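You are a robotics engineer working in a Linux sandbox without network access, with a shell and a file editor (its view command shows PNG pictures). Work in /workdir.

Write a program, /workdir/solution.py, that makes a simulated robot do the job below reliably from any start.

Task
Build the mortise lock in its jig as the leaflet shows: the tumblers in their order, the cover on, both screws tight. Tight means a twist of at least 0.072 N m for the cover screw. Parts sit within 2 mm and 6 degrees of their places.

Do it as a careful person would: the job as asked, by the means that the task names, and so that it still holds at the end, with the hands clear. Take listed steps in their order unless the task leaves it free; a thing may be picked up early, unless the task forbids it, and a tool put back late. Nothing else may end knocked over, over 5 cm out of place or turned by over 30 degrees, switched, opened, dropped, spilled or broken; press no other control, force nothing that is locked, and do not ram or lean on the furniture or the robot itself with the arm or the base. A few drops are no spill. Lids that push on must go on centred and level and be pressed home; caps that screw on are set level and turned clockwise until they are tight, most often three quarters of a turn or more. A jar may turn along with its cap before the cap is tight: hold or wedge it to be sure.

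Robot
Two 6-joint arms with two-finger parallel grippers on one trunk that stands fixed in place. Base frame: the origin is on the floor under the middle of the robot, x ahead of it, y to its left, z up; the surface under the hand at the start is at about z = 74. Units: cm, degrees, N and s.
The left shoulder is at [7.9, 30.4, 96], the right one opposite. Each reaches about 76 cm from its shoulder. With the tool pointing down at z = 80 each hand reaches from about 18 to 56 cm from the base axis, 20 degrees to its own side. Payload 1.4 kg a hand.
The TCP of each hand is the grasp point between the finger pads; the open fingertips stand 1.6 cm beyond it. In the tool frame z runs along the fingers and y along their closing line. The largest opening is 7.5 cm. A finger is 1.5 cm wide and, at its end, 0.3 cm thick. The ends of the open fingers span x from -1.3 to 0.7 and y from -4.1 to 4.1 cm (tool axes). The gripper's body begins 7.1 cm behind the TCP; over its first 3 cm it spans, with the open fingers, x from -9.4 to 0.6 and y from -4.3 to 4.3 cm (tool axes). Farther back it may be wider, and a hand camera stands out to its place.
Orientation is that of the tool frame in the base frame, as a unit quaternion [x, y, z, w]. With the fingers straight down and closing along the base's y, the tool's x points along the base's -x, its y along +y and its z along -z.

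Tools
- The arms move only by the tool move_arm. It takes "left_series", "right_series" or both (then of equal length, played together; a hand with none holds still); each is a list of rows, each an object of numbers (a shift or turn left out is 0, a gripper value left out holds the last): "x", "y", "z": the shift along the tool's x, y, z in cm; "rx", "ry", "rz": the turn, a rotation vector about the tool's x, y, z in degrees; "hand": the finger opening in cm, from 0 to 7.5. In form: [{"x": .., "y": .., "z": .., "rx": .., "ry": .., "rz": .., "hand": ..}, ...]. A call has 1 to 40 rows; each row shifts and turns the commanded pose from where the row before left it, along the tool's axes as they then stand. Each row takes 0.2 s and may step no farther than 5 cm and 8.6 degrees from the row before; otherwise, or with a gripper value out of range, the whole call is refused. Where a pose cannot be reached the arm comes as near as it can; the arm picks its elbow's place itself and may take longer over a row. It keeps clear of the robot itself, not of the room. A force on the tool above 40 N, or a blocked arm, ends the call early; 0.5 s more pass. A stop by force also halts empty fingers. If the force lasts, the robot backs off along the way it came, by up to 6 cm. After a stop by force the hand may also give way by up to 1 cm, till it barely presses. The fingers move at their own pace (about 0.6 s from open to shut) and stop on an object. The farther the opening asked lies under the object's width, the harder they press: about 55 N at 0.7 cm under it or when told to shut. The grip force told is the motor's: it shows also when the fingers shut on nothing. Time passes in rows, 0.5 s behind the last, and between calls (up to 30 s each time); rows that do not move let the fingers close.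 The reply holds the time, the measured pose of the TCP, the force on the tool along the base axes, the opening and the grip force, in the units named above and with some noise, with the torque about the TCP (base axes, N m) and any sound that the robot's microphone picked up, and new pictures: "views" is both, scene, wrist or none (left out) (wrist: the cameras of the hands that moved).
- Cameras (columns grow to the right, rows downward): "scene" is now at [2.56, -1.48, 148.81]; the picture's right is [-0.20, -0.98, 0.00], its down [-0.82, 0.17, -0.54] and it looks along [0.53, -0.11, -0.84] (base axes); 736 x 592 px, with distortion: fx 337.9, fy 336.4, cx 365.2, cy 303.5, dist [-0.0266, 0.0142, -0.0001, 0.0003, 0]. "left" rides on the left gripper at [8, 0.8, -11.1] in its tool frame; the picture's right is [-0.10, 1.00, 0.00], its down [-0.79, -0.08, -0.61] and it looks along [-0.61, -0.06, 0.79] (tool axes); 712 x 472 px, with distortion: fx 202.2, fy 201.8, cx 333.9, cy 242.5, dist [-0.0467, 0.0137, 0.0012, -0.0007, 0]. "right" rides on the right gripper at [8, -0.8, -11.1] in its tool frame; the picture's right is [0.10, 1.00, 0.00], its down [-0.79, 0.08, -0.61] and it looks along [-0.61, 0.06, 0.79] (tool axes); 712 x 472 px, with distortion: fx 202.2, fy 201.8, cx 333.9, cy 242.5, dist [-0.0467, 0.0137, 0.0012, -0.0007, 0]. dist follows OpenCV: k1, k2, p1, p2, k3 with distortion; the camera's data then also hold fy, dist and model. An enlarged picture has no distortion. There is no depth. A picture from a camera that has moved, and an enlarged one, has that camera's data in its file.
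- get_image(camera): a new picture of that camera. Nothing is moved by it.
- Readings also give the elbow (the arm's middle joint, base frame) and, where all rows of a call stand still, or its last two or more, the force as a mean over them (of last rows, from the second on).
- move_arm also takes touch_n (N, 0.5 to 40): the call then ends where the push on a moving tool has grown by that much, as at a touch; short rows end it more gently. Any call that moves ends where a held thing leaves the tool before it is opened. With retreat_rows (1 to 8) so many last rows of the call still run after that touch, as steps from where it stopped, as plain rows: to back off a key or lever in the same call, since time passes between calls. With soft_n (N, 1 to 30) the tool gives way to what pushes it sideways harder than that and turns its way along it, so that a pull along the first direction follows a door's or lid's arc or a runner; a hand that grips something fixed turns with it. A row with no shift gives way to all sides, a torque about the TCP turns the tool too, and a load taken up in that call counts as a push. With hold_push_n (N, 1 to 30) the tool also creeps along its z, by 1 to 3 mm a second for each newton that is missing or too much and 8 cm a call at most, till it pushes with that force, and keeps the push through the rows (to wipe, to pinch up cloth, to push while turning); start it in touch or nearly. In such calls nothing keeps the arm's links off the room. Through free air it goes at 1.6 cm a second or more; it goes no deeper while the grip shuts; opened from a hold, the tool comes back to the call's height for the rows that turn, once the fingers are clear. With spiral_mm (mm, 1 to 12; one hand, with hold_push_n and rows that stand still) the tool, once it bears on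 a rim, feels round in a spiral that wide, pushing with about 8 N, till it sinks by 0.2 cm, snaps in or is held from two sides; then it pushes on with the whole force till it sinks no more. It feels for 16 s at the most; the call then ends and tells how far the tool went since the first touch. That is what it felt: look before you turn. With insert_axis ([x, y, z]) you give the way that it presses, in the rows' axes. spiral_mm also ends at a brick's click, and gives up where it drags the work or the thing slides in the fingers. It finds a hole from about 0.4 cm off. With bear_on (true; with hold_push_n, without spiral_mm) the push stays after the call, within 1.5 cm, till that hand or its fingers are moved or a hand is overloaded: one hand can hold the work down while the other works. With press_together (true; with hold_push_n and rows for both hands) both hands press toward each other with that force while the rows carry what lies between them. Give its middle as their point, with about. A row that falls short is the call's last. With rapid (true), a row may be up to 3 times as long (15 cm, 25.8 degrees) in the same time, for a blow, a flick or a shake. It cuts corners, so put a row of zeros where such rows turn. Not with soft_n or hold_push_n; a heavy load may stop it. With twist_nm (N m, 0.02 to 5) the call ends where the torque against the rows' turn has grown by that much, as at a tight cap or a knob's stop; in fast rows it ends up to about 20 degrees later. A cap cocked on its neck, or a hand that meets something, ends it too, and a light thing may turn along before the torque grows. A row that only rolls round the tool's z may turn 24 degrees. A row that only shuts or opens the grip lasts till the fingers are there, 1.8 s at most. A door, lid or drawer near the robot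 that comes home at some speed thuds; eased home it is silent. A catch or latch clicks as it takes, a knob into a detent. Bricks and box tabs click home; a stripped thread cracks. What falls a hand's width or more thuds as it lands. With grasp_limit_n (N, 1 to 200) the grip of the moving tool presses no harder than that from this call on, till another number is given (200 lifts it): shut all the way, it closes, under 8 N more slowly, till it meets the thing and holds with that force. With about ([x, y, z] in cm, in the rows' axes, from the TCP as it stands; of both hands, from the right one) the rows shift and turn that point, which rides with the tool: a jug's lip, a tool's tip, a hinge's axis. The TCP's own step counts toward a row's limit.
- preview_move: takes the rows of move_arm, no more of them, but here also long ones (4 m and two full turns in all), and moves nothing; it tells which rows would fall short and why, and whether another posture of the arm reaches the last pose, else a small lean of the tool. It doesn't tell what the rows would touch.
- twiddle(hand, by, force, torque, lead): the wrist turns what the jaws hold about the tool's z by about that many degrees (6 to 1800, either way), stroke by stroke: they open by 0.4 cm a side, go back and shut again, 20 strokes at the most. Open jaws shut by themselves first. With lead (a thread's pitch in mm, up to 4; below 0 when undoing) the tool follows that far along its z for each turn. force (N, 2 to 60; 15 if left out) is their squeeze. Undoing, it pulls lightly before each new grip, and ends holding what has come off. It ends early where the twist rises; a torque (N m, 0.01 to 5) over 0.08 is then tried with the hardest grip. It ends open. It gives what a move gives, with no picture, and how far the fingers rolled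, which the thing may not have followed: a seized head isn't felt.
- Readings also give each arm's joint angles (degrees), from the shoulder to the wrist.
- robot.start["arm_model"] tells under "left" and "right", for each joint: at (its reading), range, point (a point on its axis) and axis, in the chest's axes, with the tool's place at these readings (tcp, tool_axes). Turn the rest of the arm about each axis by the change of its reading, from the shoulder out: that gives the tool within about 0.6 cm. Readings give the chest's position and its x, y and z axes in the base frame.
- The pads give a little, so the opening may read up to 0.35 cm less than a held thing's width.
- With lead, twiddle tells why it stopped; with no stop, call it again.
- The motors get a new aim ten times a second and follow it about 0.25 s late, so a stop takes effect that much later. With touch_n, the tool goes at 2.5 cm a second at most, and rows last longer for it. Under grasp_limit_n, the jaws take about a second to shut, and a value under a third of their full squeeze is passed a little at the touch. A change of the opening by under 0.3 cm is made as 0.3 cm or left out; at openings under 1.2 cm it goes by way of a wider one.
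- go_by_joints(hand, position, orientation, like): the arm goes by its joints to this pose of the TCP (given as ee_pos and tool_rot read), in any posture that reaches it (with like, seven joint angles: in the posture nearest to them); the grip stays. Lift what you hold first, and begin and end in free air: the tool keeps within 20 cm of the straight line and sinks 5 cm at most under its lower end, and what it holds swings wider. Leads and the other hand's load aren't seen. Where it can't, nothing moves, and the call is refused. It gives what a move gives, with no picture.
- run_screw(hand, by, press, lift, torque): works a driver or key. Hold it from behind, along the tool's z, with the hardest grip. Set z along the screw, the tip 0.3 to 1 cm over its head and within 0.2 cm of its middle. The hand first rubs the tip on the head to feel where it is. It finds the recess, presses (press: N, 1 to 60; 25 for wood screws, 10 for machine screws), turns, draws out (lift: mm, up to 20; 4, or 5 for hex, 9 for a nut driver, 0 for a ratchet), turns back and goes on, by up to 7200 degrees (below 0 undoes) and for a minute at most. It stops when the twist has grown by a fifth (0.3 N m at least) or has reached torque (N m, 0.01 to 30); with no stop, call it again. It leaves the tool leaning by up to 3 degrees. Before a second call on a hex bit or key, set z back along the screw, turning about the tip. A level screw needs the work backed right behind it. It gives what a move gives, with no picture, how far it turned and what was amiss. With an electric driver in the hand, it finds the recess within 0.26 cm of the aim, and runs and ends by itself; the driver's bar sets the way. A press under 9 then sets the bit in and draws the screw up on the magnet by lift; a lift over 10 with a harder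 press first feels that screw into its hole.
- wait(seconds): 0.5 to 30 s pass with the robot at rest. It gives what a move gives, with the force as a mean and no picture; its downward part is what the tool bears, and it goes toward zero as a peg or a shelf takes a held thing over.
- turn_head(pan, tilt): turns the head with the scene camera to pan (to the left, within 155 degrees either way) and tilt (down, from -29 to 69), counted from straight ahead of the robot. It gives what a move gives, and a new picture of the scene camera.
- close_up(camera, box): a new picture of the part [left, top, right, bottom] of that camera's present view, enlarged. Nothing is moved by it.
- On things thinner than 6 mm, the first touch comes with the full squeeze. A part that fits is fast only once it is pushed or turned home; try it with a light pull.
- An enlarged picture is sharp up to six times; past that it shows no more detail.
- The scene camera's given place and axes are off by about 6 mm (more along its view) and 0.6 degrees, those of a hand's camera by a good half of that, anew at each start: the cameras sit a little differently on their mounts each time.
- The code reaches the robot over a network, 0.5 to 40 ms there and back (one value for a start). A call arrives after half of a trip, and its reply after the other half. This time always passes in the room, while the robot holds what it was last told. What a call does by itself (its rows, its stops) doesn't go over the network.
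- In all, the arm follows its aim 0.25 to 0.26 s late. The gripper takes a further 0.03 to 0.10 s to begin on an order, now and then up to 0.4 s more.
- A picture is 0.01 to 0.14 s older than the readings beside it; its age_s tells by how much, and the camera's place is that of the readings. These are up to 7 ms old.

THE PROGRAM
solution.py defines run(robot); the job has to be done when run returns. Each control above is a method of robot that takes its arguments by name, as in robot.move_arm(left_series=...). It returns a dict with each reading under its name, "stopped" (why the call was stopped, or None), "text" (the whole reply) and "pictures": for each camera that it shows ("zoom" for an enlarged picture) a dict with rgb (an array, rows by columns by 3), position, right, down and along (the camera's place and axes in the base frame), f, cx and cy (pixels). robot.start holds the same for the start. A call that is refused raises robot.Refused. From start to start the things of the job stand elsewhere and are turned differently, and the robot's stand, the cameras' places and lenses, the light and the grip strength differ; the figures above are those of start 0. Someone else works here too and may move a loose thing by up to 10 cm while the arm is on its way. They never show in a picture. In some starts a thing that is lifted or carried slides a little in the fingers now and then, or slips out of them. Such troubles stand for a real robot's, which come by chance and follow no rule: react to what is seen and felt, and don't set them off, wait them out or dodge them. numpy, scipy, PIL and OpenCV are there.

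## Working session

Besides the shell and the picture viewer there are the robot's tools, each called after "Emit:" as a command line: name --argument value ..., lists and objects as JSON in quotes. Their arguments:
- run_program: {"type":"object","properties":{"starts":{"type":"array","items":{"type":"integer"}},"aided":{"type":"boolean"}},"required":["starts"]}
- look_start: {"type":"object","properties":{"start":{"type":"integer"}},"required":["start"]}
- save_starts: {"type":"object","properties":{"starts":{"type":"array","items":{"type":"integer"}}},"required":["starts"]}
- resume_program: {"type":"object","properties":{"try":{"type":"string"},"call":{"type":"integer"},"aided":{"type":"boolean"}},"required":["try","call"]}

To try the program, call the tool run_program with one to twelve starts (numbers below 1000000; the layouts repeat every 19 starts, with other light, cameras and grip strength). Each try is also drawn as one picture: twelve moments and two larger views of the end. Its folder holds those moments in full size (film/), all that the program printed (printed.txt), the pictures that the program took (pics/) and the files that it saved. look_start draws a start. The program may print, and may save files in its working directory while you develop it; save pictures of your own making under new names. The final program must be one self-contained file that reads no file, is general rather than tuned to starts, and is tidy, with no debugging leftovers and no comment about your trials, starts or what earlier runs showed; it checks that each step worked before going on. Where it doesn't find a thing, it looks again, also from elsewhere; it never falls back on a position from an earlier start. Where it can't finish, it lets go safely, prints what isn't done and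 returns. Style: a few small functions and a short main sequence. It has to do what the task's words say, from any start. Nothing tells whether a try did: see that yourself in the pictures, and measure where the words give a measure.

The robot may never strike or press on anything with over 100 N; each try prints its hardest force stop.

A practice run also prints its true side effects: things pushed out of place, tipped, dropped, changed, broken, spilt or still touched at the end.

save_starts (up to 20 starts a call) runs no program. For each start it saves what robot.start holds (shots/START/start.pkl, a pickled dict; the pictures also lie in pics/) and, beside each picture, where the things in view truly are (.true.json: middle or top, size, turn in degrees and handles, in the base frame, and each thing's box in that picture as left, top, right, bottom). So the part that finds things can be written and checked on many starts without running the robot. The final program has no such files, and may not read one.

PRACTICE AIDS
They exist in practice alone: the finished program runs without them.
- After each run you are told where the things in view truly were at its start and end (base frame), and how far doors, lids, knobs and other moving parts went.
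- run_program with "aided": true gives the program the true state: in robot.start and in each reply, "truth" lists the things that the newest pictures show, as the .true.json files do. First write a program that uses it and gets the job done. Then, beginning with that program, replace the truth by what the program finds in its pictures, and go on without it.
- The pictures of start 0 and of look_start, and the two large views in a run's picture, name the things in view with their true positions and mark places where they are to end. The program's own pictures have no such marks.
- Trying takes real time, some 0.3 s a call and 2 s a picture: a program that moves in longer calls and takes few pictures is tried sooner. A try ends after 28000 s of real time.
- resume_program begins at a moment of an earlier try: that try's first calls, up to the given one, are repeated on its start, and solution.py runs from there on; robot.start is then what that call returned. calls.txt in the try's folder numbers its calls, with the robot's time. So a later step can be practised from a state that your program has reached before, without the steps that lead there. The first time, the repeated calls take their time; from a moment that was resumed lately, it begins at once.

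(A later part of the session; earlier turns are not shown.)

```bash
cd /workdir/dev; wc -l v_*.py x_log*.py; cat v_geom.py v_case.py v_parts.py
```

```text
   206 v_arm.py
    37 v_case.py
   188 v_cell.py
    74 v_chain.py
   130 v_drive.py
   392 v_geom.py
   416 v_hand.py
   120 v_job.py
    90 v_kit.py
    69 v_parts.py
   159 v_scene.py
    54 x_log.py
    48 x_log2.py
  1983 total
from functools import cached_property
from itertools import product

import cv2
import numpy as np
from numpy.linalg import inv
from scipy.optimize import least_squares
from scipy.spatial import ConvexHull
from scipy.spatial.transform import Rotation


# ---------------------------------------------------------------- poses (4 x 4 matrices, cm and degrees)

def shift(x=0.0, y=0.0, z=0.0):
    T = np.eye(4)
    T[:3, 3] = x, y, z
    return T


def turn(x=0.0, y=0.0, z=0.0):
    T = np.eye(4)
    T[:3, :3] = cv2.Rodrigues(np.radians([x, y, z]).astype(float))[0]
    return T


def apply(T, points):
    return np.asarray(points, float) @ T[:3, :3].T + T[:3, 3]


def carry(T, balls):
    """Balls (x, y, z, radius) under each of a stack of poses."""
    points = balls[..., :3] @ T[..., :3, :3].swapaxes(-1, -2) + T[..., None, :3, 3]
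    return np.concatenate([points, np.broadcast_to(balls[..., 3:4], (*points.shape[:-1], 1))], -1)


def rotvec(T):
    return Rotation.from_matrix(T[..., :3, :3]).as_rotvec(degrees=True)


def standing_on(base):
    """A turn that makes this direction point down."""
    return turn(y=np.degrees(np.arccos(-base[2].clip(-1, 1)))) @ turn(z=-np.degrees(np.arctan2(base[1], base[0])))


def as_pose(six):
    return shift(*six[:3]) @ turn(*six[3:])


def as_six(T):
    return np.concatenate([T[..., :3, 3], rotvec(T)], -1)


def yaw_of(T):
    return np.degrees(np.arctan2(T[1, 0] - T[0, 1], T[0, 0] + T[1, 1]))


def wrap(angle):
    return (angle + 180) % 360 - 180


def norm(v):
    return float(np.linalg.norm(v))


# ---------------------------------------------------------------- shapes made of convex pieces

def box(x0, x1, y0, y1, z0, z1):
    return np.array([(x, y, z) for x in (x0, x1) for y in (y0, y1) for z in (z0, z1)], float)


def lathe(x, y, *rings, sides=24):
    """Upright round body through rings given as (radius, z)."""
    a = np.arange(sides) * 2 * np.pi / sides
    return np.vstack([np.c_[x + r * np.cos(a), y + r * np.sin(a), np.full(sides, z)] for r, z in rings])


def disc(x, y, r, z0, z1, sides=24):
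    return lathe(x, y, (r, z0), (r, z1), sides=sides)


def rod(*rings, sides=16):
    """Round body along x through rings given as (radius, x)."""
    return lathe(0, 0, *rings, sides=sides)[:, [2, 0, 1]]


def plate(outline, z0, z1):
    return np.array([(x, y, z) for x, y in outline for z in (z0, z1)], float)


def hull(points):
    """Face planes of a convex piece, and its edges with the normals to either side."""
    h = ConvexHull(points)
    ends, normals = [], []
    for i, (corners, others) in enumerate(zip(h.simplices, h.neighbors)):
        for k, j in enumerate(others):
            if i < j and h.equations[i, :3] @ h.equations[j, :3] < 0.9999:
                ends.append(np.delete(corners, k))
                normals.append((h.equations[i, :3], h.equations[j, :3]))
    return np.unique(h.equations.round(6), axis=0), np.array(ends), np.array(normals)


def ray_span(planes, points, eye):
    """The stretch of each sight line, from the point (0) to the eye (1), that lies inside a convex piece."""
    height = points @ planes[:, :3].T + planes[:, 3]
    slope = planes[:, :3] @ eye + planes[:, 3] - height
    t = -height / np.where(np.abs(slope) < 1e-9, 1e-9, slope)
    return np.where(slope < 0, t, 0).max(1).clip(0), np.where(slope >= 0, t, 1).min(1).clip(None, 1)


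class Shape:
    """A rigid thing. Each piece is a cloud of corner points, or a tuple of such a cloud and the holes in it.

    colours names each piece's colour; the last name also goes for the remaining pieces.
    """

    def __init__(self, *pieces, colours='grey'):
        self.colours = (colours.split() + colours.split()[-1:] * len(pieces))[:len(pieces)]
        self.pieces, self.clouds = [], []
        corners, ends, normals, hollow = [], [], [], []
        for piece in pieces:
            clouds = piece if isinstance(piece, tuple) else (piece,)
            self.clouds.append(clouds)
            self.pieces.append([])
            for k, cloud in enumerate(clouds):
                planes, e, n = hull(cloud)
                self.pieces[-1].append(planes)
                ends.append(e + sum(map(len, corners)))
                normals.append(n)
                hollow += [k > 0] * len(e)
                corners.append(cloud)
        self.corners, self.ends, self.normals = np.vstack(corners), np.vstack(ends), np.vstack(normals)
        self.hollow = np.array(hollow)
        self.crease = (self.normals[:, 0] * self.normals[:, 1]).sum(1) < 0.85
        self.points = np.insert(self.corners, 3, 0, 1)  # the corners as balls without size
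        self.middle = (self.corners.min(0) + self.corners.max(0)) / 2
        self.radius = np.linalg.norm(self.corners - self.middle, axis=1).max()

    @cached_property
    def bases(self):
        """The directions that may point down when the shape has come to rest: its -z, then those after a tumble."""
        solids, faces = [clouds[0] for clouds in self.clouds], hull(self.corners)[0]
        centre = np.average([cloud.mean(0) for cloud in solids], 0, [ConvexHull(cloud).volume for cloud in solids])
        heights = -(faces[:, :3] @ centre + faces[:, 3])
        stable = ((centre + heights[:, None] * faces[:, :3]) @ faces[:, :3].T + faces[:, 3]).max(1) < 0.002
        bases = [(0, 0, -1)]
        for k in np.argsort(heights):
            if stable[k] and heights[k] < 2.6 * heights.min() and (np.array(bases) @ faces[k, :3]).max() < 0.8:
                bases.append(faces[k, :3])
        return np.array(bases, float)

    def hides(self, points, eye, slack=0.03):
        """Which points (in the shape's frame) the shape hides from the eye; the eye's own housing does not count."""
        hidden = np.zeros(len(points), bool)
        sight = eye - points
        reach = np.linalg.norm(sight, axis=1)
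        sight /= reach[:, None]
        for (body, *holes), (cloud, *_) in zip(self.pieces, self.clouds):
            middle = cloud.mean(0)
            near = np.linalg.norm(np.cross(middle - points, sight), axis=1) < np.linalg.norm(cloud - middle, axis=1).max()
            i = np.flatnonzero(near & ~hidden)
            if len(i):
                a, b = ray_span(body, points[i], eye)
                inside = (b - a).clip(0) * (b < 1)
                for hole in holes:
                    c, d = ray_span(hole, points[i], eye)
                    inside -= (np.minimum(b, d) - np.maximum(a, c)).clip(0)
                hidden[i] = (inside * reach[i] > 0.001) & (b * reach[i] > slack)
        return hidden

    def gaps(self, points, reach):
        """At least how far points (in the shape's frame) are from the shape, up to reach; negative inside it."""
        gap = np.full(len(points), float(reach))
        near = np.flatnonzero(np.linalg.norm(points - self.middle, axis=1) < self.radius + reach)
        for (planes, *_), (cloud, *_) in zip(self.pieces, self.clouds):
            i = near[((points[near] > cloud.min(0) - reach) & (points[near] < cloud.max(0) + reach)).all(1)]
            gap[i] = np.minimum(gap[i], (points[i] @ planes[:, :3].T + planes[:, 3]).max(1))
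        return gap

    def samples(self, eye, spacing):
        """Places on the edges that face the eye: corner numbers and the fraction between them."""
        a, b = self.corners[self.ends[:, 0]], self.corners[self.ends[:, 1]]
        facing = np.einsum('ekj,ej->ek', self.normals, eye - a) > 0
        shown = np.where(self.hollow, self.crease, (facing[:, 0] != facing[:, 1]) | self.crease & facing[:, 0])
        total = np.r_[0, np.cumsum(np.linalg.norm(b - a, axis=1) * shown)]
        along = np.arange(spacing / 2, total[-1], spacing)
        e = np.searchsorted(total, along) - 1
        return self.ends[e], ((along - total[e]) / (total[e + 1] - total[e]))[:, None]

    def edges(self, eye, spacing):
        """Visible edge points and their directions."""
        ends, t = self.samples(eye, spacing)
        a, b = self.corners[ends[:, 0]], self.corners[ends[:, 1]]
        points = a + t * (b - a)
        seen = ~self.hides(points, eye)
        return points[seen], ((b - a) / np.linalg.norm(b - a, axis=1)[:, None])[seen]


def clearance(items, balls, reach=3.0):
    """For each set of balls (x, y, z, radius), its least gap to the placed shapes, up to reach."""
    flat = balls.reshape(-1, 4)
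    gap = np.full(len(flat), reach)
    for (shape, T), chosen in product(items, (flat[:, 3] < 0.5, flat[:, 3] >= 0.5)):
        radii = flat[chosen, 3]
        gap[chosen] = np.minimum(gap[chosen], shape.gaps(apply(inv(T), flat[chosen, :3]), reach + radii.max(initial=0)) - radii)
    return gap.reshape(balls.shape[:-1]).min(-1)


# ---------------------------------------------------------------- pictures and edge fitting

# log(red / green) and log(blue / green) of the colours on the bench
HUES = dict(mat=(-0.49, -0.25), blue=(-0.4, 0.47), grey=(0, 0), green=(-1.0, -0.62), red=(0.9, -0.1), gold=(0.15, -0.6))


class View:
    """An undistorted picture with its camera's pose."""

    def __init__(self, picture, pose=None):
        self.rgb = np.ascontiguousarray(picture['rgb'])
        self.f, self.centre = picture['f'], np.array([picture['cx'], picture['cy']])
        self.size = np.array(self.rgb.shape[1::-1])
        self.pose = camera_pose(picture) if pose is None else pose

    @cached_property
    def smooth(self):
        return cv2.GaussianBlur(np.sqrt(self.rgb.astype(np.float32) + 12) * 16, (0, 0), 0.9)

    @cached_property
    def colours(self):
        """A mask for each colour's name. Glare passes for gold too, and grey takes in all from black to white."""
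        rgb = cv2.GaussianBlur(self.rgb, (0, 0), 0.8)
        log, light = np.log(rgb + np.float32(8)), rgb.max(2)
        u, v = log[..., 0] - log[..., 1], log[..., 2] - log[..., 1]
        nearest = np.argmin([(u - a) ** 2 + (v - b) ** 2 for a, b in HUES.values()], 0)
        masks = {name: nearest == k for k, name in enumerate(HUES)}
        grey = masks['grey'] | (light < 28) & (nearest < 2)
        return dict(masks, grey=grey, black=grey & (light < 85), dark=grey & (light < 150), steel=grey & (light > 70),
                    white=grey & (light > 130), gold=masks['gold'] | grey & (light > 200) & (v < -0.12), ground=nearest < 2)

    def pixels(self, points):
        v = apply(inv(self.pose), points)
        return v[..., :2] / np.maximum(v[..., 2:], 0.1) * self.f + self.centre

    def sight(self, pixels):
        flat = (np.asarray(pixels, float) - self.centre) / self.f
        return np.concatenate([flat, np.ones_like(flat[..., :1])], -1) @ self.pose[:3, :3].T

    def on_level(self, pixels, z):
        ray = self.sight(pixels)
        return self.pose[:3, 3] + ray * (z - self.pose[2, 3]) / ray[..., 2:]

    def holds(self, pixels, margin=3):
        return ((pixels > margin) & (pixels < self.size - 1 - margin)).all(-1)

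    def scale(self, point):
        """Pixels per cm at a point."""
        return self.f / max(apply(inv(self.pose), point)[2], 1.0)

    def steps(self, pixels, normals, reach):
        """Strength of the colour step at each whole offset along the normals."""
        offsets = np.arange(-reach - 1, reach + 2)
        line = pixels[:, None] + offsets[None, :, None] * normals[:, None]
        across = normals[:, None, ::-1] * [1, -1]
        profile = sum(cv2.remap(self.smooth, (line + k * across).astype(np.float32), None, cv2.INTER_LINEAR,
                                borderMode=cv2.BORDER_REPLICATE) for k in (-2, 0, 2)) / 3
        return np.linalg.norm(profile[:, 2:] - profile[:, :-2], axis=2) / 2


def camera_pose(picture):
    T = shift(*picture['position'])
    T[:3, :3] = Rotation.from_matrix(np.c_[picture['right'], picture['down'], picture['along']]).as_matrix()
    return T


def image_normals(view, points, directions):
    pixels = view.pixels(points)
    tangent = view.pixels(points + 0.01 * directions) - pixels
    return pixels, tangent[:, ::-1] * [1, -1] / (np.linalg.norm(tangent, axis=1)[:, None] + 1e-9)


def edge_candidates(view, pixels, normals, reach, keep=5):
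    """Offsets and strengths of the clearest picture edges across each model edge point."""
    step = view.steps(pixels, normals, reach)
    left, mid, right = step[:, :-2], step[:, 1:-1], step[:, 2:]
    offset = np.arange(1 - reach, reach) + (0.5 * (right - left) / np.maximum(2 * mid - left - right, 1e-6)).clip(-1, 1)
    strength = ((mid >= left) & (mid > right)) * mid ** 2 / (mid ** 2 + 25) * mid ** 0.25 / 2
    best = np.argsort(-strength, axis=1)[:, :keep]
    return np.take_along_axis(offset, best, 1), np.take_along_axis(strength, best, 1)


def visible_edges(view, items, blockers=(), spacing=5):
    """Edge points and directions (base frame) of placed shapes that the view shows past the blockers."""
    eye, points, directions = view.pose[:3, 3], [], []
    for shape, T in items:
        P, D = shape.edges(apply(inv(T), eye), spacing / view.scale(apply(T, shape.middle)))
        P, D = apply(T, P), D @ T[:3, :3].T
        seen = view.holds(view.pixels(P))
        for other, U in [*items, *blockers]:
            if other is not shape or U is not T:
                seen[seen] = ~other.hides(apply(inv(U), P[seen]), apply(inv(U), eye))
        points.append(P[seen])
        directions.append(D[seen])
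    return np.vstack(points), np.vstack(directions)


def moved(M, items):
    return [(shape, M @ T) for shape, T in items]


def edge_field(view, shrink):
    """Direction of the picture's edges, as doubled angles weighted by a saturating strength."""
    small = cv2.resize(view.smooth, None, fx=1 / shrink, fy=1 / shrink, interpolation=cv2.INTER_AREA)
    gx, gy = cv2.Sobel(small, -1, 1, 0) / 8, cv2.Sobel(small, -1, 0, 1) / 8
    xx, yy, xy = (gx * gx).sum(2), (gy * gy).sum(2), (gx * gy).sum(2)
    return cv2.GaussianBlur(np.dstack([xx - yy, 2 * xy]) / (xx + yy + 30)[..., None], (0, 0), 0.8)


def slide_match(field, shrink, pixels, normals, reach):
    """The best shift (pixels) of edge points over an edge field, and how well they then agree."""
    spots = np.round((pixels + 0.5) / shrink - 0.5).astype(int)
    low, r = spots.min(0), int(reach / shrink) + 1
    width, height = spots.max(0) - low + 1
    stamp = np.zeros((height, width, 2), np.float32)
    np.add.at(stamp, (spots[:, 1] - low[1], spots[:, 0] - low[0]),
              np.c_[normals[:, 0] ** 2 - normals[:, 1] ** 2, 2 * normals[:, 0] * normals[:, 1]])
    area = cv2.warpAffine(field, np.array([[1.0, 0, r - low[0]], [0, 1, r - low[1]]]), (width + 2 * r, height + 2 * r),
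                          flags=cv2.INTER_NEAREST)
    _, best, _, at = cv2.minMaxLoc(cv2.matchTemplate(area, stamp, cv2.TM_CCORR))
    return (np.array(at) - r) * shrink, best / len(pixels)


def search(view, items, reach, blockers=(), rolls=(0,), zooms=(1,)):
    """A rigid shift (base frame) that lays placed shapes onto the picture, within reach cm across the view."""
    P, D = visible_edges(view, items, blockers, 4)
    if len(P) < 12:
        return np.eye(4)
    middle, eye = P.mean(0), view.pose[:3, 3]
    scale, sight = view.scale(middle), (middle - eye) / norm(middle - eye)
    shrink = int(np.clip(round(scale / 22), 2, 4))
    field, best = edge_field(view, shrink), (-1, None)
    for roll in rolls:
        for zoom in zooms:
            M = shift(*(eye + (middle - eye) / zoom)) @ turn(*(sight * roll)) @ shift(*-middle)
            offset, score = slide_match(field, shrink, *image_normals(view, apply(M, P), D @ M[:3, :3].T), reach * scale)
            best = max(best, (score, shift(*view.pose[:3, :2] @ offset / scale / zoom) @ M), key=lambda b: b[0])
    return best[1]


def fit(views, items, frame, slack, spread=4.0, blockers=(), expected=None):
    """Move placed shapes as one until their edges lie on the pictures' edges, starting about spread pixels off.

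    slack is how far (three shifts, three turns, along the axes of frame) they may be from where they are
    expected. Returns the move (base frame) and how well their edges are found (0 to 1).
    """
    M, stiffness = np.eye(4), np.diag(1 / np.square(slack))
    expected = frame if expected is None else expected
    for wide, narrow in (spread, spread / 2), (spread / 2, 1.2), (1.5, 1.0):
        F, J, offset, strength = M @ frame, [], [], []
        for view in views:
            P, D = visible_edges(view, moved(M, items), blockers)
            if len(P):
                pixels, normals = image_normals(view, P, D)
                G = np.stack([((view.pixels(P + axis * 1e-3) - pixels) * normals).sum(1) * 1e3 for axis in F[:3, :3].T], 1)
                J.append(np.c_[G, np.radians(np.cross(apply(inv(F), P), G))])
                o, s = edge_candidates(view, pixels, normals, int(2.5 * wide + 3))
                offset.append(o)
                strength.append(s)
        if sum(map(len, J)) < 12:
            return M, 0.0
        J, offset, strength, x = np.vstack(J), np.vstack(offset), np.vstack(strength), np.zeros(6)
        pull = stiffness @ as_six(inv(expected) @ F)
        for sigma in np.geomspace(wide, narrow, 14):
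            like = strength * np.exp(-0.5 * ((offset - (J @ x)[:, None]) / sigma) ** 2)
            total = like.sum(1)
            w = total / (total + 0.35) / (1 + sigma) ** 2
            A = J.T @ (J * w[:, None]) + stiffness
            x = np.linalg.solve(A, J.T @ (w * (like * offset).sum(1) / (total + 1e-9)) - pull)
        M = F @ as_pose(x) @ inv(frame)
    return M, float(np.mean(total / (total + 0.1)))


def locate(views, items, frame, slack, blockers, reach, turns=(np.eye(4),), spread=5, **scope):
    """Like fit, but tried also from the best matches within reach cm, for each of some turns about the frame's origin."""
    turns = [shift(*frame[:3, 3]) @ rotation @ shift(*-frame[:3, 3]) for rotation in turns]
    starts = [search(views[0], moved(M, items), reach, blockers, **scope) @ M for M in turns]
    if norm((starts[0] @ frame - frame)[:3, 3]) * views[0].scale(frame[:3, 3]) > spread:
        starts.insert(0, np.eye(4))
    if len(views) > 1:
        sight = (frame - views[0].pose)[:3, 3]
        starts += [shift(*sight * depth / norm(sight)) @ starts[-1] for depth in (-reach, reach)]
    fits = [fit(views, moved(M, items), M @ frame, slack, spread, blockers, frame) for M in starts]
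    k = np.argmax([quality + 0.02 * (k == 0) for k, (_, quality) in enumerate(fits)])
    return fits[k][0] @ starts[k], fits[k][1]


# ---------------------------------------------------------------- the lock
# The lock's frame lies in the middle of the case's floor: x to the back wall, y to the latch end, z up.

def rounded(x0, x1, y0, y1, r):
    middles = (x1 - r, y1 - r), (x0 + r, y1 - r), (x0 + r, y0 + r), (x1 - r, y0 + r)
    return [(x + r * np.cos(a), y + r * np.sin(a))
            for k, (x, y) in enumerate(middles) for a in np.linspace(k, k + 1, 4) * np.pi / 2]


def pocket(x, y, a, b, wall):
    return box(x - a - wall, x + a + wall, y - b - wall, y + b + wall, 0, 0.4), box(x - a, x + a, y - b, y + b, 0, 0.4)


def pin(x, y, r, height):
    return lathe(x, y, (r, 0), (r, height - 0.7 * r), (0.62 * r, height), sides=16)


SCREW_HOLES = (-3.8, 7.9), (3.8, -7.9)
CASE = Shape(
    box(-5.2, 4.9, -8.8, 8.8, -0.25, 0), box(4.65, 4.9, -8.8, 8.8, 0, 1.6),
    box(-4.9, 4.9, 8.55, 8.8, 0, 1.6), box(-4.9, 4.9, -8.8, -8.55, 0, 1.6),
    *[box(-4.9, -4.65, a, b, 0, 1.6) for a, b in ((-8.8, -6.35), (-2.85, 4.55), (7.05, 8.8))],
    *[box(-5.2, -4.9, a, b, -0.25, 1.83) for a, b in ((-11.8, -6.35), (-2.85, 4.55), (7.05, 11.8))],
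    pocket(-2.7, 2.2, 1.45, 0.95, 0.2), pocket(-1.2, -7.4, 1.05, 0.55, 0.17),
    (disc(1, 1.6, 1.2, 0, 0.25), disc(1, 1.6, 0.86, 0, 0.25)),
    *[box(0.2, 1.15, y - 0.3, y + 0.3, 0, 0.7) for y in (5.1, 6.5)],
    *[box(2.2, 4.2, y - 0.15, y + 0.15, 0, 0.35) for y in (5.0, 6.6)],
    *[(disc(x, y, 0.55, 0, 1.62), disc(x, y, 0.23, 0.5, 1.62)) for x, y in SCREW_HOLES],
    pin(3.7, 7.8, 0.3, 2.25), pin(2.2, -4.6, 0.3, 2.25), pin(3.4, -1.2, 0.3, 1.6), pin(-2.4, -1, 0.3, 1.6),
    *[pin(x, y, 0.145, 0.75) for x, y in ((-2.95, -2.2), (-1.85, -2.2), (2.85, 0.8), (3.95, 0.8))])
JIG = Shape(
    plate(rounded(-6.2, 6.2, -13.2, 13.2, 0.5), -1.05, -0.27),
    *[disc(x, y, 0.38, -0.27, -0.07, 8) for x in (-2.5, 5) for y in (-11.8, 11.8)], box(4.97, 5.77, -9.67, 9.67, -0.27, 0.5),
    *[box(-4, 5.77, s * 8.88, s * 9.67, -0.27, 0.5) for s in (-1, 1)],
    *[box(-6.02, -5.27, s * 8, s * 11.6, -0.27, 0.53) for s in (-1, 1)], colours='grey ' * 5 + 'blue')

TABLE, BOARD, FLOOR = 74.0, 74.5, 75.05  # heights of the mat, the blue boards and the case's floor


def sticker(x0, x1, y0, y1, z):
    return box(x0, x1, y0, y1, z, z + 0.002)


def tumbler(neck, colour):
    outline = [(x, s * y) for x, y in ((-4.4, 0.6), (-4, 1.1), (-2, 1.1), (0, 0.8), (0.4, 0.69), (0.69, 0.4), (0.8, 0))
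               for s in (-1, 1)]
    z = 0.278, 0.28
    return Shape((plate(outline, *z), disc(0, 0, 0.335, *z, 16), box(-3.73, -2.98, -0.365, 0.365, *z),
                  box(-2.98, -2.5, neck - 0.15, neck + 0.15, *z), box(-2.5, -1.8, -0.6, 0.6, *z)), colours=colour)


SWITCH = Shape(box(-1, 1, -0.5, 0.5, 0, 1.3), box(-0.8, -0.4, -0.2, 0.2, 1.3, 1.43), colours='green red')
MOTOR = Shape(plate(rounded(-0.2, 1.4, -0.9, 0.9, 0.15), 0, 1.3), plate(rounded(-1.4, -0.2, -0.89, 0.89, 0.22), 0, 1.16),
              disc(0.8, 0, 0.3, 1.3, 1.42, 12), sticker(-1.15, -0.45, -0.6, 0.6, 1.16), colours='steel black gold white')
LATCH = Shape(np.array([(x, y, z) for y in (-1.2, 1.2) for x, z in ((0, 0), (0, 1.45), (-2.18, 1.45), (-3.3, 0.2), (-3.3, 0))]),
              box(0, 4.41, -0.345, 0.345, 0, 0.64), box(4.41, 4.8, -1, 1, 0, 1.35), colours='gold grey')
SPRING = Shape(rod((0.6, -1.4), (0.6, 1.4)) + [0, 0, 0.6], colours='dark')
FOLLOWER = Shape(disc(0, 0, 1.135, 0.6, 1.85), disc(0, 0, 0.8, 0, 0.6),
                 (lathe(0, 0, (0.8, 1.85), (0.8, 2.11), (0.715, 2.2)), box(-0.5, 0.5, -0.5, 0.5, 2.19, 2.2)),
                 plate([(-0.48, 1), (0.48, 1), (0.215, 3.58), (-0.215, 3.58)], 1.13, 1.65), colours='gold')
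CAM = Shape((disc(0, 0, 0.8, 0, 1.43), disc(0, 0, 0.335, 0, 1.43, 12)), box(-0.33, 0.33, -1.8, -0.7, 0, 0.61), colours='red')
ROCKER = Shape((disc(0, 0, 0.745, 0, 1.43), disc(0, 0, 0.335, 0, 1.43, 12)),
               plate([(-0.33, 0.65), (0.33, 0.65), (0.3, 2.71), (0, 3), (-0.3, 2.71)], 0, 0.5), colours='dark')
DEADBOLT = Shape(box(-3.4, 0, -1.7, 1.7, 0, 1.47), box(1.61, 2.11, -0.25, 0.25, 0.27, 1.45),
                 (box(0, 6.4, -1.5, 1.5, 0.268, 0.27), box(4.86, 5.88, -0.33, 0.33, 0.268, 0.27)))
COVER = Shape((plate(rounded(-4.88, 4.9, -8.8, 8.8, 0.33), 0.198, 0.2),
               *[disc(x, y, r, 0.198, 0.2, 12) for (x, y), r in zip([*SCREW_HOLES, (3.7, 7.8), (2.2, -4.6)], (0.3, 0.3, 0.34, 0.34))]),
              (disc(1, 1.6, 1.34, 0.2, 1.39), disc(1, 1.6, 0.835, 0.2, 1.39)), sticker(-3.42, -1.01, -6.02, -1, 0.2),
              colours='grey grey white')
# A screw that lies on the bench looks thinner than it is, for its flanks mirror the ground.
SCREW, SCREW_GLINT = (Shape(lathe(0, 0, (shank - 0.06, 0), (shank, 0.1), (shank, 1.4), sides=12), disc(0, 0, head, 1.4, 1.76, 12))
                      for shank, head in ((0.235, 0.44), (0.2, 0.37)))
RECESS = 0, 0, 1.76  # the mouth of a screw's recess
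RACK_BLOCK = Shape(box(-3.5, 3.5, -13.7, 5.3, -7, 0), colours='gold')
LOCK = Shape(*JIG.clouds[:1], *CASE.clouds, *JIG.clouds[1:], colours=' '.join(JIG.colours[:1] + CASE.colours + JIG.colours[1:]))
STAND, TABLETOP = Shape(box(-20, 17, -45, 45, 79, 86.5)), Shape(box(0, 120, -120, 120, -70, 0))
OUT_OF_REACH = Shape(box(73, 120, -120, 120, 0, 0.1))

# The driver's frame lies in its top, the rack's in the mouth of the driver's hole.
TIP = shift(z=-22.25)
BIT = Shape(disc(0, 0, 0.335, -19.85, -13.4, 12), lathe(0, 0, (0.295, -19.85), (0.295, -21.55), (0.07, -22.25), sides=12))
DRIVER = Shape(np.vstack([plate(rounded(-2.1, 2.1, -2.1, 2.1, 0.6), -10.3, -0.45), plate(rounded(-1.7, 1.7, -1.7, 1.7, 0.25), -10.75, 0)]),
               lathe(0, 0, (1.43, -10.75), (1.43, -12.6), (0.65, -13.4)), *BIT.clouds,
               box(-3.05, 2.05, -0.38, 0.38, -12.18, -11.34), *[box(-1.3, 1.3, y, y + 0.002, -9.38, -2.97) for y in (-2.102, 2.1)],
               colours='red black grey grey red black')
RACK = Shape((box(-3.5, 3.5, -13.7, 5.3, -7, 0), disc(0, 0, 0.52, -6, 0, 12)),
             lathe(0, -8.2, (1, 2.3), (1.6, 10), (1.16, 12.5), sides=12), colours='gold')
LEAFLET, LEAFLET_FOOT = (Shape(apply(turn(y=31), box(0, 0.3, -21, 21, 0, height)) + [0, 0, 0.2]) for height in (30, 5))

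# The gripper, in the tool frame. A finger is given by cuts (z, x0, x1, y0, y1); its y counts from its pad.
FINGER_CUTS = np.array([(-5, -9.4, 0.45, 0.3, 2.4), (-3, -6, 0.44, 0.11, 1.54), (-1.14, -3.3, 0.44, 0.05, 0.76), (1.6, -0.72, 0.4, 0.01, 0.28)])
FINGERS = [Shape(*[np.vstack([box(*cut[1:], cut[0], cut[0])[::2] for cut in FINGER_CUTS[k:k + 2]]) * [1, s, 1] for k in range(3)])
           for s in (1, -1)]
PALM = Shape(box(-9.6, 0.5, -4.5, 4.5, -8.2, -5), disc(-4.4, 0, 3.2, -27, -8.2, 8))
CAMERA = Shape(np.vstack([box(7, 9.8, -2, 2, -13.1, -10.3), box(-2, -1, -1, 1, -13, -11)]))
PINCH = shift(-0.15, 0, 1.3)

# For keeping clear of things the gripper is a set of balls (x, y, z, radius, share of the opening).
BALLS = np.array([
    *[(x, s * y, z, 0.13, s / 2) for z, count in [*product((1.47, -1.14, -2, -3, -4, -5), [5]), *product(np.arange(1.3, -1, -0.17), [2])]
      for x0, x1, y0, y1 in [[np.interp(z, FINGER_CUTS[:, 0], column) for column in FINGER_CUTS.T[1:]]]
      for x, y, s in product(np.linspace(x0 + 0.15, x1 - 0.12, count), (y0 + 0.13, y1 - 0.13), (1, -1))],
    *[(x, y, -6.6, 1.9, 0) for x, y in product((-8.3, -5.8, -3.3, -0.8), (-3.3, 0, 3.3))],
    *[(-4.4, 0, z, 3.6, 0) for z in (-10, -14, -18, -22, -25)], (4, 0, -12, 1.2, 0), (8.4, -0.8, -11.7, 1.7, 0), (8.4, 0.8, -11.7, 1.7, 0)])
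```

```bash
cd /workdir/dev; cat v_chain.py v_arm.py
```

```text
# ---------------------------------------------------------------- kinematics

DOWN = turn(y=180)


def tool_pose(point, yaw, tilt):
    """The tool with a level closing line, its camera behind it as it heads along yaw, its tip tilted forward."""
    return shift(*point) @ turn(z=yaw) @ turn(y=-tilt) @ DOWN


class Chain:
    """An arm's six joints. Every method takes stacks of joint angles or poses as well."""

    def __init__(self, model, chest):
        limits, points, axes = (np.delete(np.array(model[key], float), 2, 0) for key in ('range', 'point', 'axis'))
        self.sense = np.where([1, 0, 0, 0, 1, 1], np.sign(axes[0, 2]), 1)
        self.at = self.angles(model['at'])
        self.low, self.high = np.r_[-110, limits[1:, 0] + [5, 28, 5, 5, 5]], np.r_[110, limits[1:, 1] - 5]
        self.points, self.axes = points + chest, axes * (self.sense / np.linalg.norm(axes, axis=1))[:, None]
        self.tool = shift(*(np.array(model['tcp']) + chest))
        self.tool[:3, :3] = Rotation.from_matrix(np.array(model['tool_axes']).T).as_matrix()
        self.twists = np.zeros((6, 4, 4))
        self.twists[:, :3, :3] = np.cross(np.eye(3), self.axes[:, None])
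        self.twists[:, :3, 3] = np.cross(self.points, self.axes)

    def angles(self, reading):
        """Joint readings, counted the same way round on both arms."""
        middle = np.array([0, 0, 0, 0, 90, 0])
        return middle + self.sense * (np.delete(reading, 2) - middle)

    def links(self, q):
        a = np.radians(q - self.at)[..., None, None]
        M = np.eye(4) + np.sin(a) * self.twists + (1 - np.cos(a)) * (self.twists @ self.twists)
        for i in range(1, 6):
            M[..., i, :, :] = M[..., i - 1, :, :] @ M[..., i, :, :]
        return M

    def pose(self, q):
        return self.links(q)[..., 5, :, :] @ self.tool

    def joints(self, q):
        """The tool's pose, and each joint's axis and a point on it."""
        M = self.links(q)
        axes, points = ((M[..., :3, :3] @ v[..., None])[..., 0] for v in (self.axes, self.points))
        return M[..., 5, :, :] @ self.tool, axes, points + M[..., :3, 3]

    def torques(self, q):
        """Roughly what the arm's own weight puts on each joint, in N m."""
        T, axes, p = self.joints(q)
        hand = (T @ [-3.5, 0, -11, 1])[..., None, :3]
        middles = np.concatenate([p[..., :1, :], (p[..., 1:4, :] + p[..., 2:5, :]) / 2, p[..., 5:, :], hand], -2)
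        masses = np.triu(np.tile([0, 1.4, 1.0, 0.45, 0.4, 0.75], (6, 1)))
        levers = masses @ middles - masses.sum(1)[:, None] * p
        return (axes * np.cross(levers, [0, 0, -0.0981])).sum(-1)

    def solve(self, T, q=None, spare=0):
        """Joint angles (near q, if given) that give the pose, using up spare degrees of their margins; else NaN."""
        if q is None:
            away = (T @ [-4.4, 0, -16.6, 1])[..., :2] - self.points[0, :2]
            heading = np.degrees(np.arctan2(away[..., 1], away[..., 0]))
            roll = wrap(heading - np.degrees(np.arctan2(-T[..., 0, 1], T[..., 1, 1])))
            q = np.stack(np.broadcast_arrays(heading, 35.0, 95.0, 40.0, 90.0, roll), -1)
        weight = np.array([1, 1, 1, 0.35, 0.35, 0.35])
        for _ in range(24):
            U, axes, points = self.joints(q)
            miss = np.concatenate([(T - U)[..., :3, 3], rotvec(T @ inv(U))], -1) * weight
            if np.abs(miss).max() < 0.001:
                break
            J = np.concatenate([np.radians(np.cross(axes, U[..., None, :3, 3] - points)), axes], -1) * weight
            step = np.linalg.solve(J @ J.swapaxes(-1, -2) + 1e-4 * np.eye(6), J @ miss[..., None])[..., 0]
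            q = np.clip(q + step / np.maximum(1, np.abs(step).max(-1, keepdims=True) / 25), self.low - spare, self.high + spare)
        return np.where(np.abs(miss).max(-1, keepdims=True) < 0.01, q, np.nan)


# ---------------------------------------------------------------- the arms

PLAY = np.array([0.25, 0.9, 0.2, 0.15, 0.2, 0.15])  # how far friction makes each joint trail its command
TAKE_UP = np.array([1, 10, 3, 1, 1, 1])  # how much of that builds up for each degree that it turns
GIVE = np.array([0.5, 0.75, 0.75, 4.6, 4.6, 4.6])  # how many degrees each joint yields to 1 N m
RUN_UP = np.array([0.7, -2, -1, 1.3, 1.3, 1.3])
TUCKED = np.array([0, 0, 95, 80, 90, 0])
BERTH = 4.5  # the gap that the arms keep between them, to begin with
# What an arm's readings miss: joint offsets, give per N m, the gripper's seat, the shoulder's place.
USUAL_ERRORS = np.r_[np.zeros(6), 0, 0.08, 0.03, 0.45, 0.2, 0, np.zeros(9)]
ERROR_SPREAD = np.r_[np.full(6, 2.0), 0.01, 0.04, 0.05, 0.3, 0.3, 0.01, np.full(3, 0.1), np.full(3, 0.3), 2, 2, 0.2]


class Arm:
    """One arm with its camera. Poses are true ones, as far as the arm's errors are known."""

    def __init__(self, robot, side):
        self.robot, self.side, self.lens = robot, side, robot.start['pictures'][side]
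        self.chain = Chain(robot.start['arm_model'][side], np.array(robot.start['chest position']))
        self.read(robot.start)
        self.command, self.errors, self.fixes = self.q, USUAL_ERRORS, []
        self.eye = self.mount = inv(self.chain.pose(self.q)) @ camera_pose(self.lens)
        self.parked = TUCKED + np.eye(6)[0] * np.sign(self.chain.points[0, 1]) * 80
        _, shoulder, elbow, wrist, motor, _ = self.chain.points
        lines = np.linspace(shoulder, elbow, 6)[1:], np.linspace(elbow, wrist, 6), np.array([motor, motor - 3 * self.chain.axes[4]])
        self.limbs = [np.insert(line, 3, radius, 1) for line, radius in zip(lines, (4.5, 4.5, 3.7))]
        self.shells = [Shape(np.vstack([box(-r, r, -r, r, -r, r) * 0.88 + p for *p, r in limb[[0, -1]]])) for limb in self.limbs]
        self.load = []  # the shape in the fingers, with its pose in the tool frame
        self.other, self.berth = None, BERTH

    def read(self, reply):
        T = shift(*reply[self.side + '_ee_pos'])
        T[:3, :3] = Rotation.from_quat(reply[self.side + '_tool_rot']).as_matrix()
        self.take_pose(T, self.chain.angles(reply[self.side + '_joint angles']))
        self.width = reply[self.side + '_gripper_width']

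    def take_pose(self, T, coarse):
        """Note the joint angles for a reading of the tool's pose, which is finer than theirs."""
        fine = self.chain.solve(T, coarse, 8)
        self.q = fine if np.isfinite(fine).all() else coarse

    def drive(self, rows, **options):
        """Play rows. Both arms take in the readings, for an arm at rest creeps too."""
        self.reply = self.robot.move_arm(**{self.side + '_series': rows}, **options)
        self.read(self.reply)
        self.other.read(self.reply)

    @property
    def tip(self):
        """The point that is steered with care: the pinch of the fingers, or the bit of a held driver."""
        return next((held @ TIP for shape, held in self.load if shape is DRIVER), PINCH)

    def bend(self, q, errors):
        return errors[:6] + errors[6:12] * self.chain.torques(q)

    def links(self, q=None, errors=None):
        q, errors = self.q if q is None else q, self.errors if errors is None else errors
        return shift(*errors[18:]) @ self.chain.links(q + self.bend(q, errors))

    def tool_at(self, links, errors=None):
        return links[..., 5, :, :] @ self.chain.tool @ as_pose((self.errors if errors is None else errors)[12:18])

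    def tool(self, q=None, errors=None):
        return self.tool_at(self.links(q, errors), errors)

    def joints_for(self, T, near=None, spare=0):
        q = self.chain.solve(shift(*-self.errors[18:]) @ T @ inv(as_pose(self.errors[12:18])), near, spare)
        return q - self.bend(q - self.bend(q, self.errors), self.errors)

    def learn(self, seen):
        """Take in that the tool is now seen at this pose, and explain all such sightings by the arm's errors."""
        self.fixes.append((self.q, inv(seen)))
        q, undo = map(np.array, zip(*self.fixes))

        def misfit(x):
            miss = as_six(undo @ self.tool(q, USUAL_ERRORS + x * ERROR_SPREAD)) / np.repeat([0.08, 0.2], 3)
            return np.r_[(miss / (1 + miss ** 2 / 9) ** 0.25).ravel(), x]
        self.errors = USUAL_ERRORS + least_squares(misfit, (self.errors - USUAL_ERRORS) / ERROR_SPREAD, ftol=1e-4).x * ERROR_SPREAD

    def nudge(self, seen):
        """Take in where the fingertips are seen, for the moves near here."""
        self.errors = self.errors + np.r_[np.zeros(18), ((seen - self.tool()) @ PINCH)[:3, 3]]

    def hand(self, T=None):
        """The gripper's shapes, placed."""
        T = self.tool() if T is None else T
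        return [(FINGERS[0], T @ shift(y=self.width / 2)), (FINGERS[1], T @ shift(y=-self.width / 2)), (PALM, T)]

    def body(self, q=None):
        """All of the arm's shapes and its load, placed."""
        links = self.links(q)
        T = self.tool_at(links)
        return [*self.hand(T), (CAMERA, T), *zip(self.shells, links[1:]), *[(shape, T @ held) for shape, held in self.load]]

    def balls(self, q, width=None, loaded=True):
        """The gripper, the limbs and the load as balls, for each of a stack of joint angles."""
        links = self.links(q)
        T, limbs = self.tool_at(links), [carry(links[..., k, :, :], limb) for k, limb in enumerate(self.limbs, 1)]
        load = [carry(T @ held, shape.points) for shape, held in self.load * loaded]
        return np.concatenate([carry(T, gripper_balls(self.width if width is None else width)), *limbs, *load], -2)

    def follow(self, path, hand=None, touching=False, **options):
        """Lead the joints through path, a row for each entry, commanding them ahead by their play."""
        lead, last, rows = np.clip(self.command - self.q, -PLAY, PLAY), self.q, []
        for q in path:
            lead, last = np.clip(lead + TAKE_UP * (q - last), -PLAY, PLAY), q
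            rows += self.rows(self.command, q + lead)
            self.command = q + lead
        if hand is not None:
            rows[0]['hand'] = float(hand)
        for i in range(0, len(rows), 40):
            self.drive(rows[i:i + 40], **options)
            crowded = 'meet the other arm' in self.reply['text']
            if crowded or self.reply['stopped']:
                say('  BLOCKED',self.reply['text'][:700]) # DEBUG
                self.command, self.berth = self.q, self.berth + 1.5 * crowded
                raise Setback('the %s arm was stopped: %s' % (self.side, self.reply['stopped'] or 'the other one is near'))
        if not touching:
            self.command = self.q + lead

    def rows(self, a, b):
        step = as_six(inv(self.chain.pose(a)) @ self.chain.pose(b))
        if norm(step[:3]) > 4.8 or norm(step[3:]) > 8.3 or np.abs(b - a).max() > 10:
            return self.rows(a, (a + b) / 2) + self.rows((a + b) / 2, b)
        return [dict(zip(('x', 'y', 'z', 'rx', 'ry', 'rz'), map(float, step)))]

    def glide(self, *stops, pace=3.5, **options):
        """Go through joint angles in turn, easing out of the start and into the end; pace is in cm a row."""
        stops = np.array([self.q, *stops])
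        fine = np.vstack([np.linspace(a, b, 12, endpoint=False) for a, b in zip(stops, stops[1:])] + [stops[-1]])
        T = self.chain.pose(fine)
        steps = as_six(inv(T[:-1]) @ T[1:])
        way = np.r_[0, np.cumsum(np.maximum(np.linalg.norm(steps[:, :3], axis=1), np.linalg.norm(steps[:, 3:], axis=1) / 1.8))]
        t = np.linspace(0, 1, int(1.25 * way[-1] / pace) + 3)[1:]
        t = way[-1] * (t + t * t * (3 - 2 * t)) / 2
        self.follow(np.stack([np.interp(t, way, joint) for joint in fine.T], 1), **options)

    def reach(self, T):
        q = self.joints_for(T, self.q, 4.5)
        if not np.isfinite(q).all():
            raise Setback('the %s arm cannot reach there' % self.side)
        return q

    def move(self, T, pace=1.0, **options):
        """A short, nearly straight move of the tool."""
        self.glide(self.reach(T), pace=pace, **options)

    def lift(self, height, **options):
        """Straight up or, where the joints don't allow that, up by the shoulder alone."""
        q = self.joints_for(shift(z=height) @ self.tool(), self.q, 4.5)
        self.glide(q if np.isfinite(q).all() else self.q + np.eye(6)[1] * height / self.levers()[1, 2], pace=1.0, **options)

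    def levers(self):
        """How the tip moves for a degree of each joint."""
        T, axes, points = self.chain.joints(self.q)
        return np.radians(np.cross(axes, (T @ self.tip)[:3, 3] - points))

    def settle(self, T, sideways, upright, above=0.0, tries=6):
        """Come to rest with the tip this near to a pose, or above it on the arc along which the shoulder lowers it there.

        The joints stick, so each try begins with a run-up that leaves their friction the same.
        """
        for gain in [1] + [0.55] * (tries - 1):
            miss, arc = ((T - self.tool()) @ self.tip)[:3, 3], self.levers()[1]
            aside = miss[:2] - (above > 0) * arc[:2] * miss[2] / arc[2]
            if norm(aside) < sideways and abs(miss[2] + above) < upright and norm(rotvec(inv(T) @ self.tool())) < 1.2:
                break
            goal = self.q + gain * (self.reach(shift(*arc * above / arc[2]) @ T) - self.q)
            self.follow(goal + np.outer([1, 1, 0.7, 0.45, 0.25, 0.1, 0], RUN_UP))

    def press(self, *stages, sink=0.0, hold=0):
        """Sink by the shoulder alone, then aim at each pose in turn while pushing with the force that goes with it."""
        levers = self.levers()
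        stops = [self.q - np.eye(6)[1] * sink / levers[1, 2]]
        stops += [self.reach(T) + GIVE * np.degrees(levers @ force) / 100 for T, force in stages]
        ramps = [np.linspace(a, b, 5)[1:] for a, b in zip(stops, stops[1:])]
        self.follow(np.vstack([stops[0], stops[0], *ramps, *stops[-1:] * hold]), touching=True)

    def grip(self, width, force=200):
        self.drive([{'hand': float(width)}], grasp_limit_n=force)

    def look(self, point, radius):
        """An enlarged picture of what lies within radius of a point."""
        frame = frame_around(self.lens, apply(inv(self.tool() @ self.eye), point), radius)
        picture = self.robot.close_up(camera=self.side, box=frame)['pictures']['zoom']
        self.take_pose(camera_pose(picture) @ inv(self.mount), self.q)
        return View(picture, self.tool() @ self.eye)


class Setback(Exception):
    """A step did not come off."""


def gripper_balls(width):
    return BALLS[:, :4] + np.multiply.outer(width, np.outer(BALLS[:, 4], [0, 1, 0, 0]))


def frame_around(lens, point, radius):
    """The part of a camera's picture that shows the surroundings of a point given in its own frame."""
    flat, size = point[:2] / max(point[2], 1), np.array(lens['rgb'].shape[1::-1])
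    flat = flat * np.polyval([lens['dist'][1], lens['dist'][0], 1], min(flat @ flat, 3))
    half = size / 2 / np.clip(size[1] / 2 * point[2] / radius / lens['f'], 1.1, 6)
    middle = np.clip(flat * lens['f'] + [lens['cx'], lens['cy']], half, size - half)
    return [int(v) for v in np.r_[middle - half, middle + half]]
```

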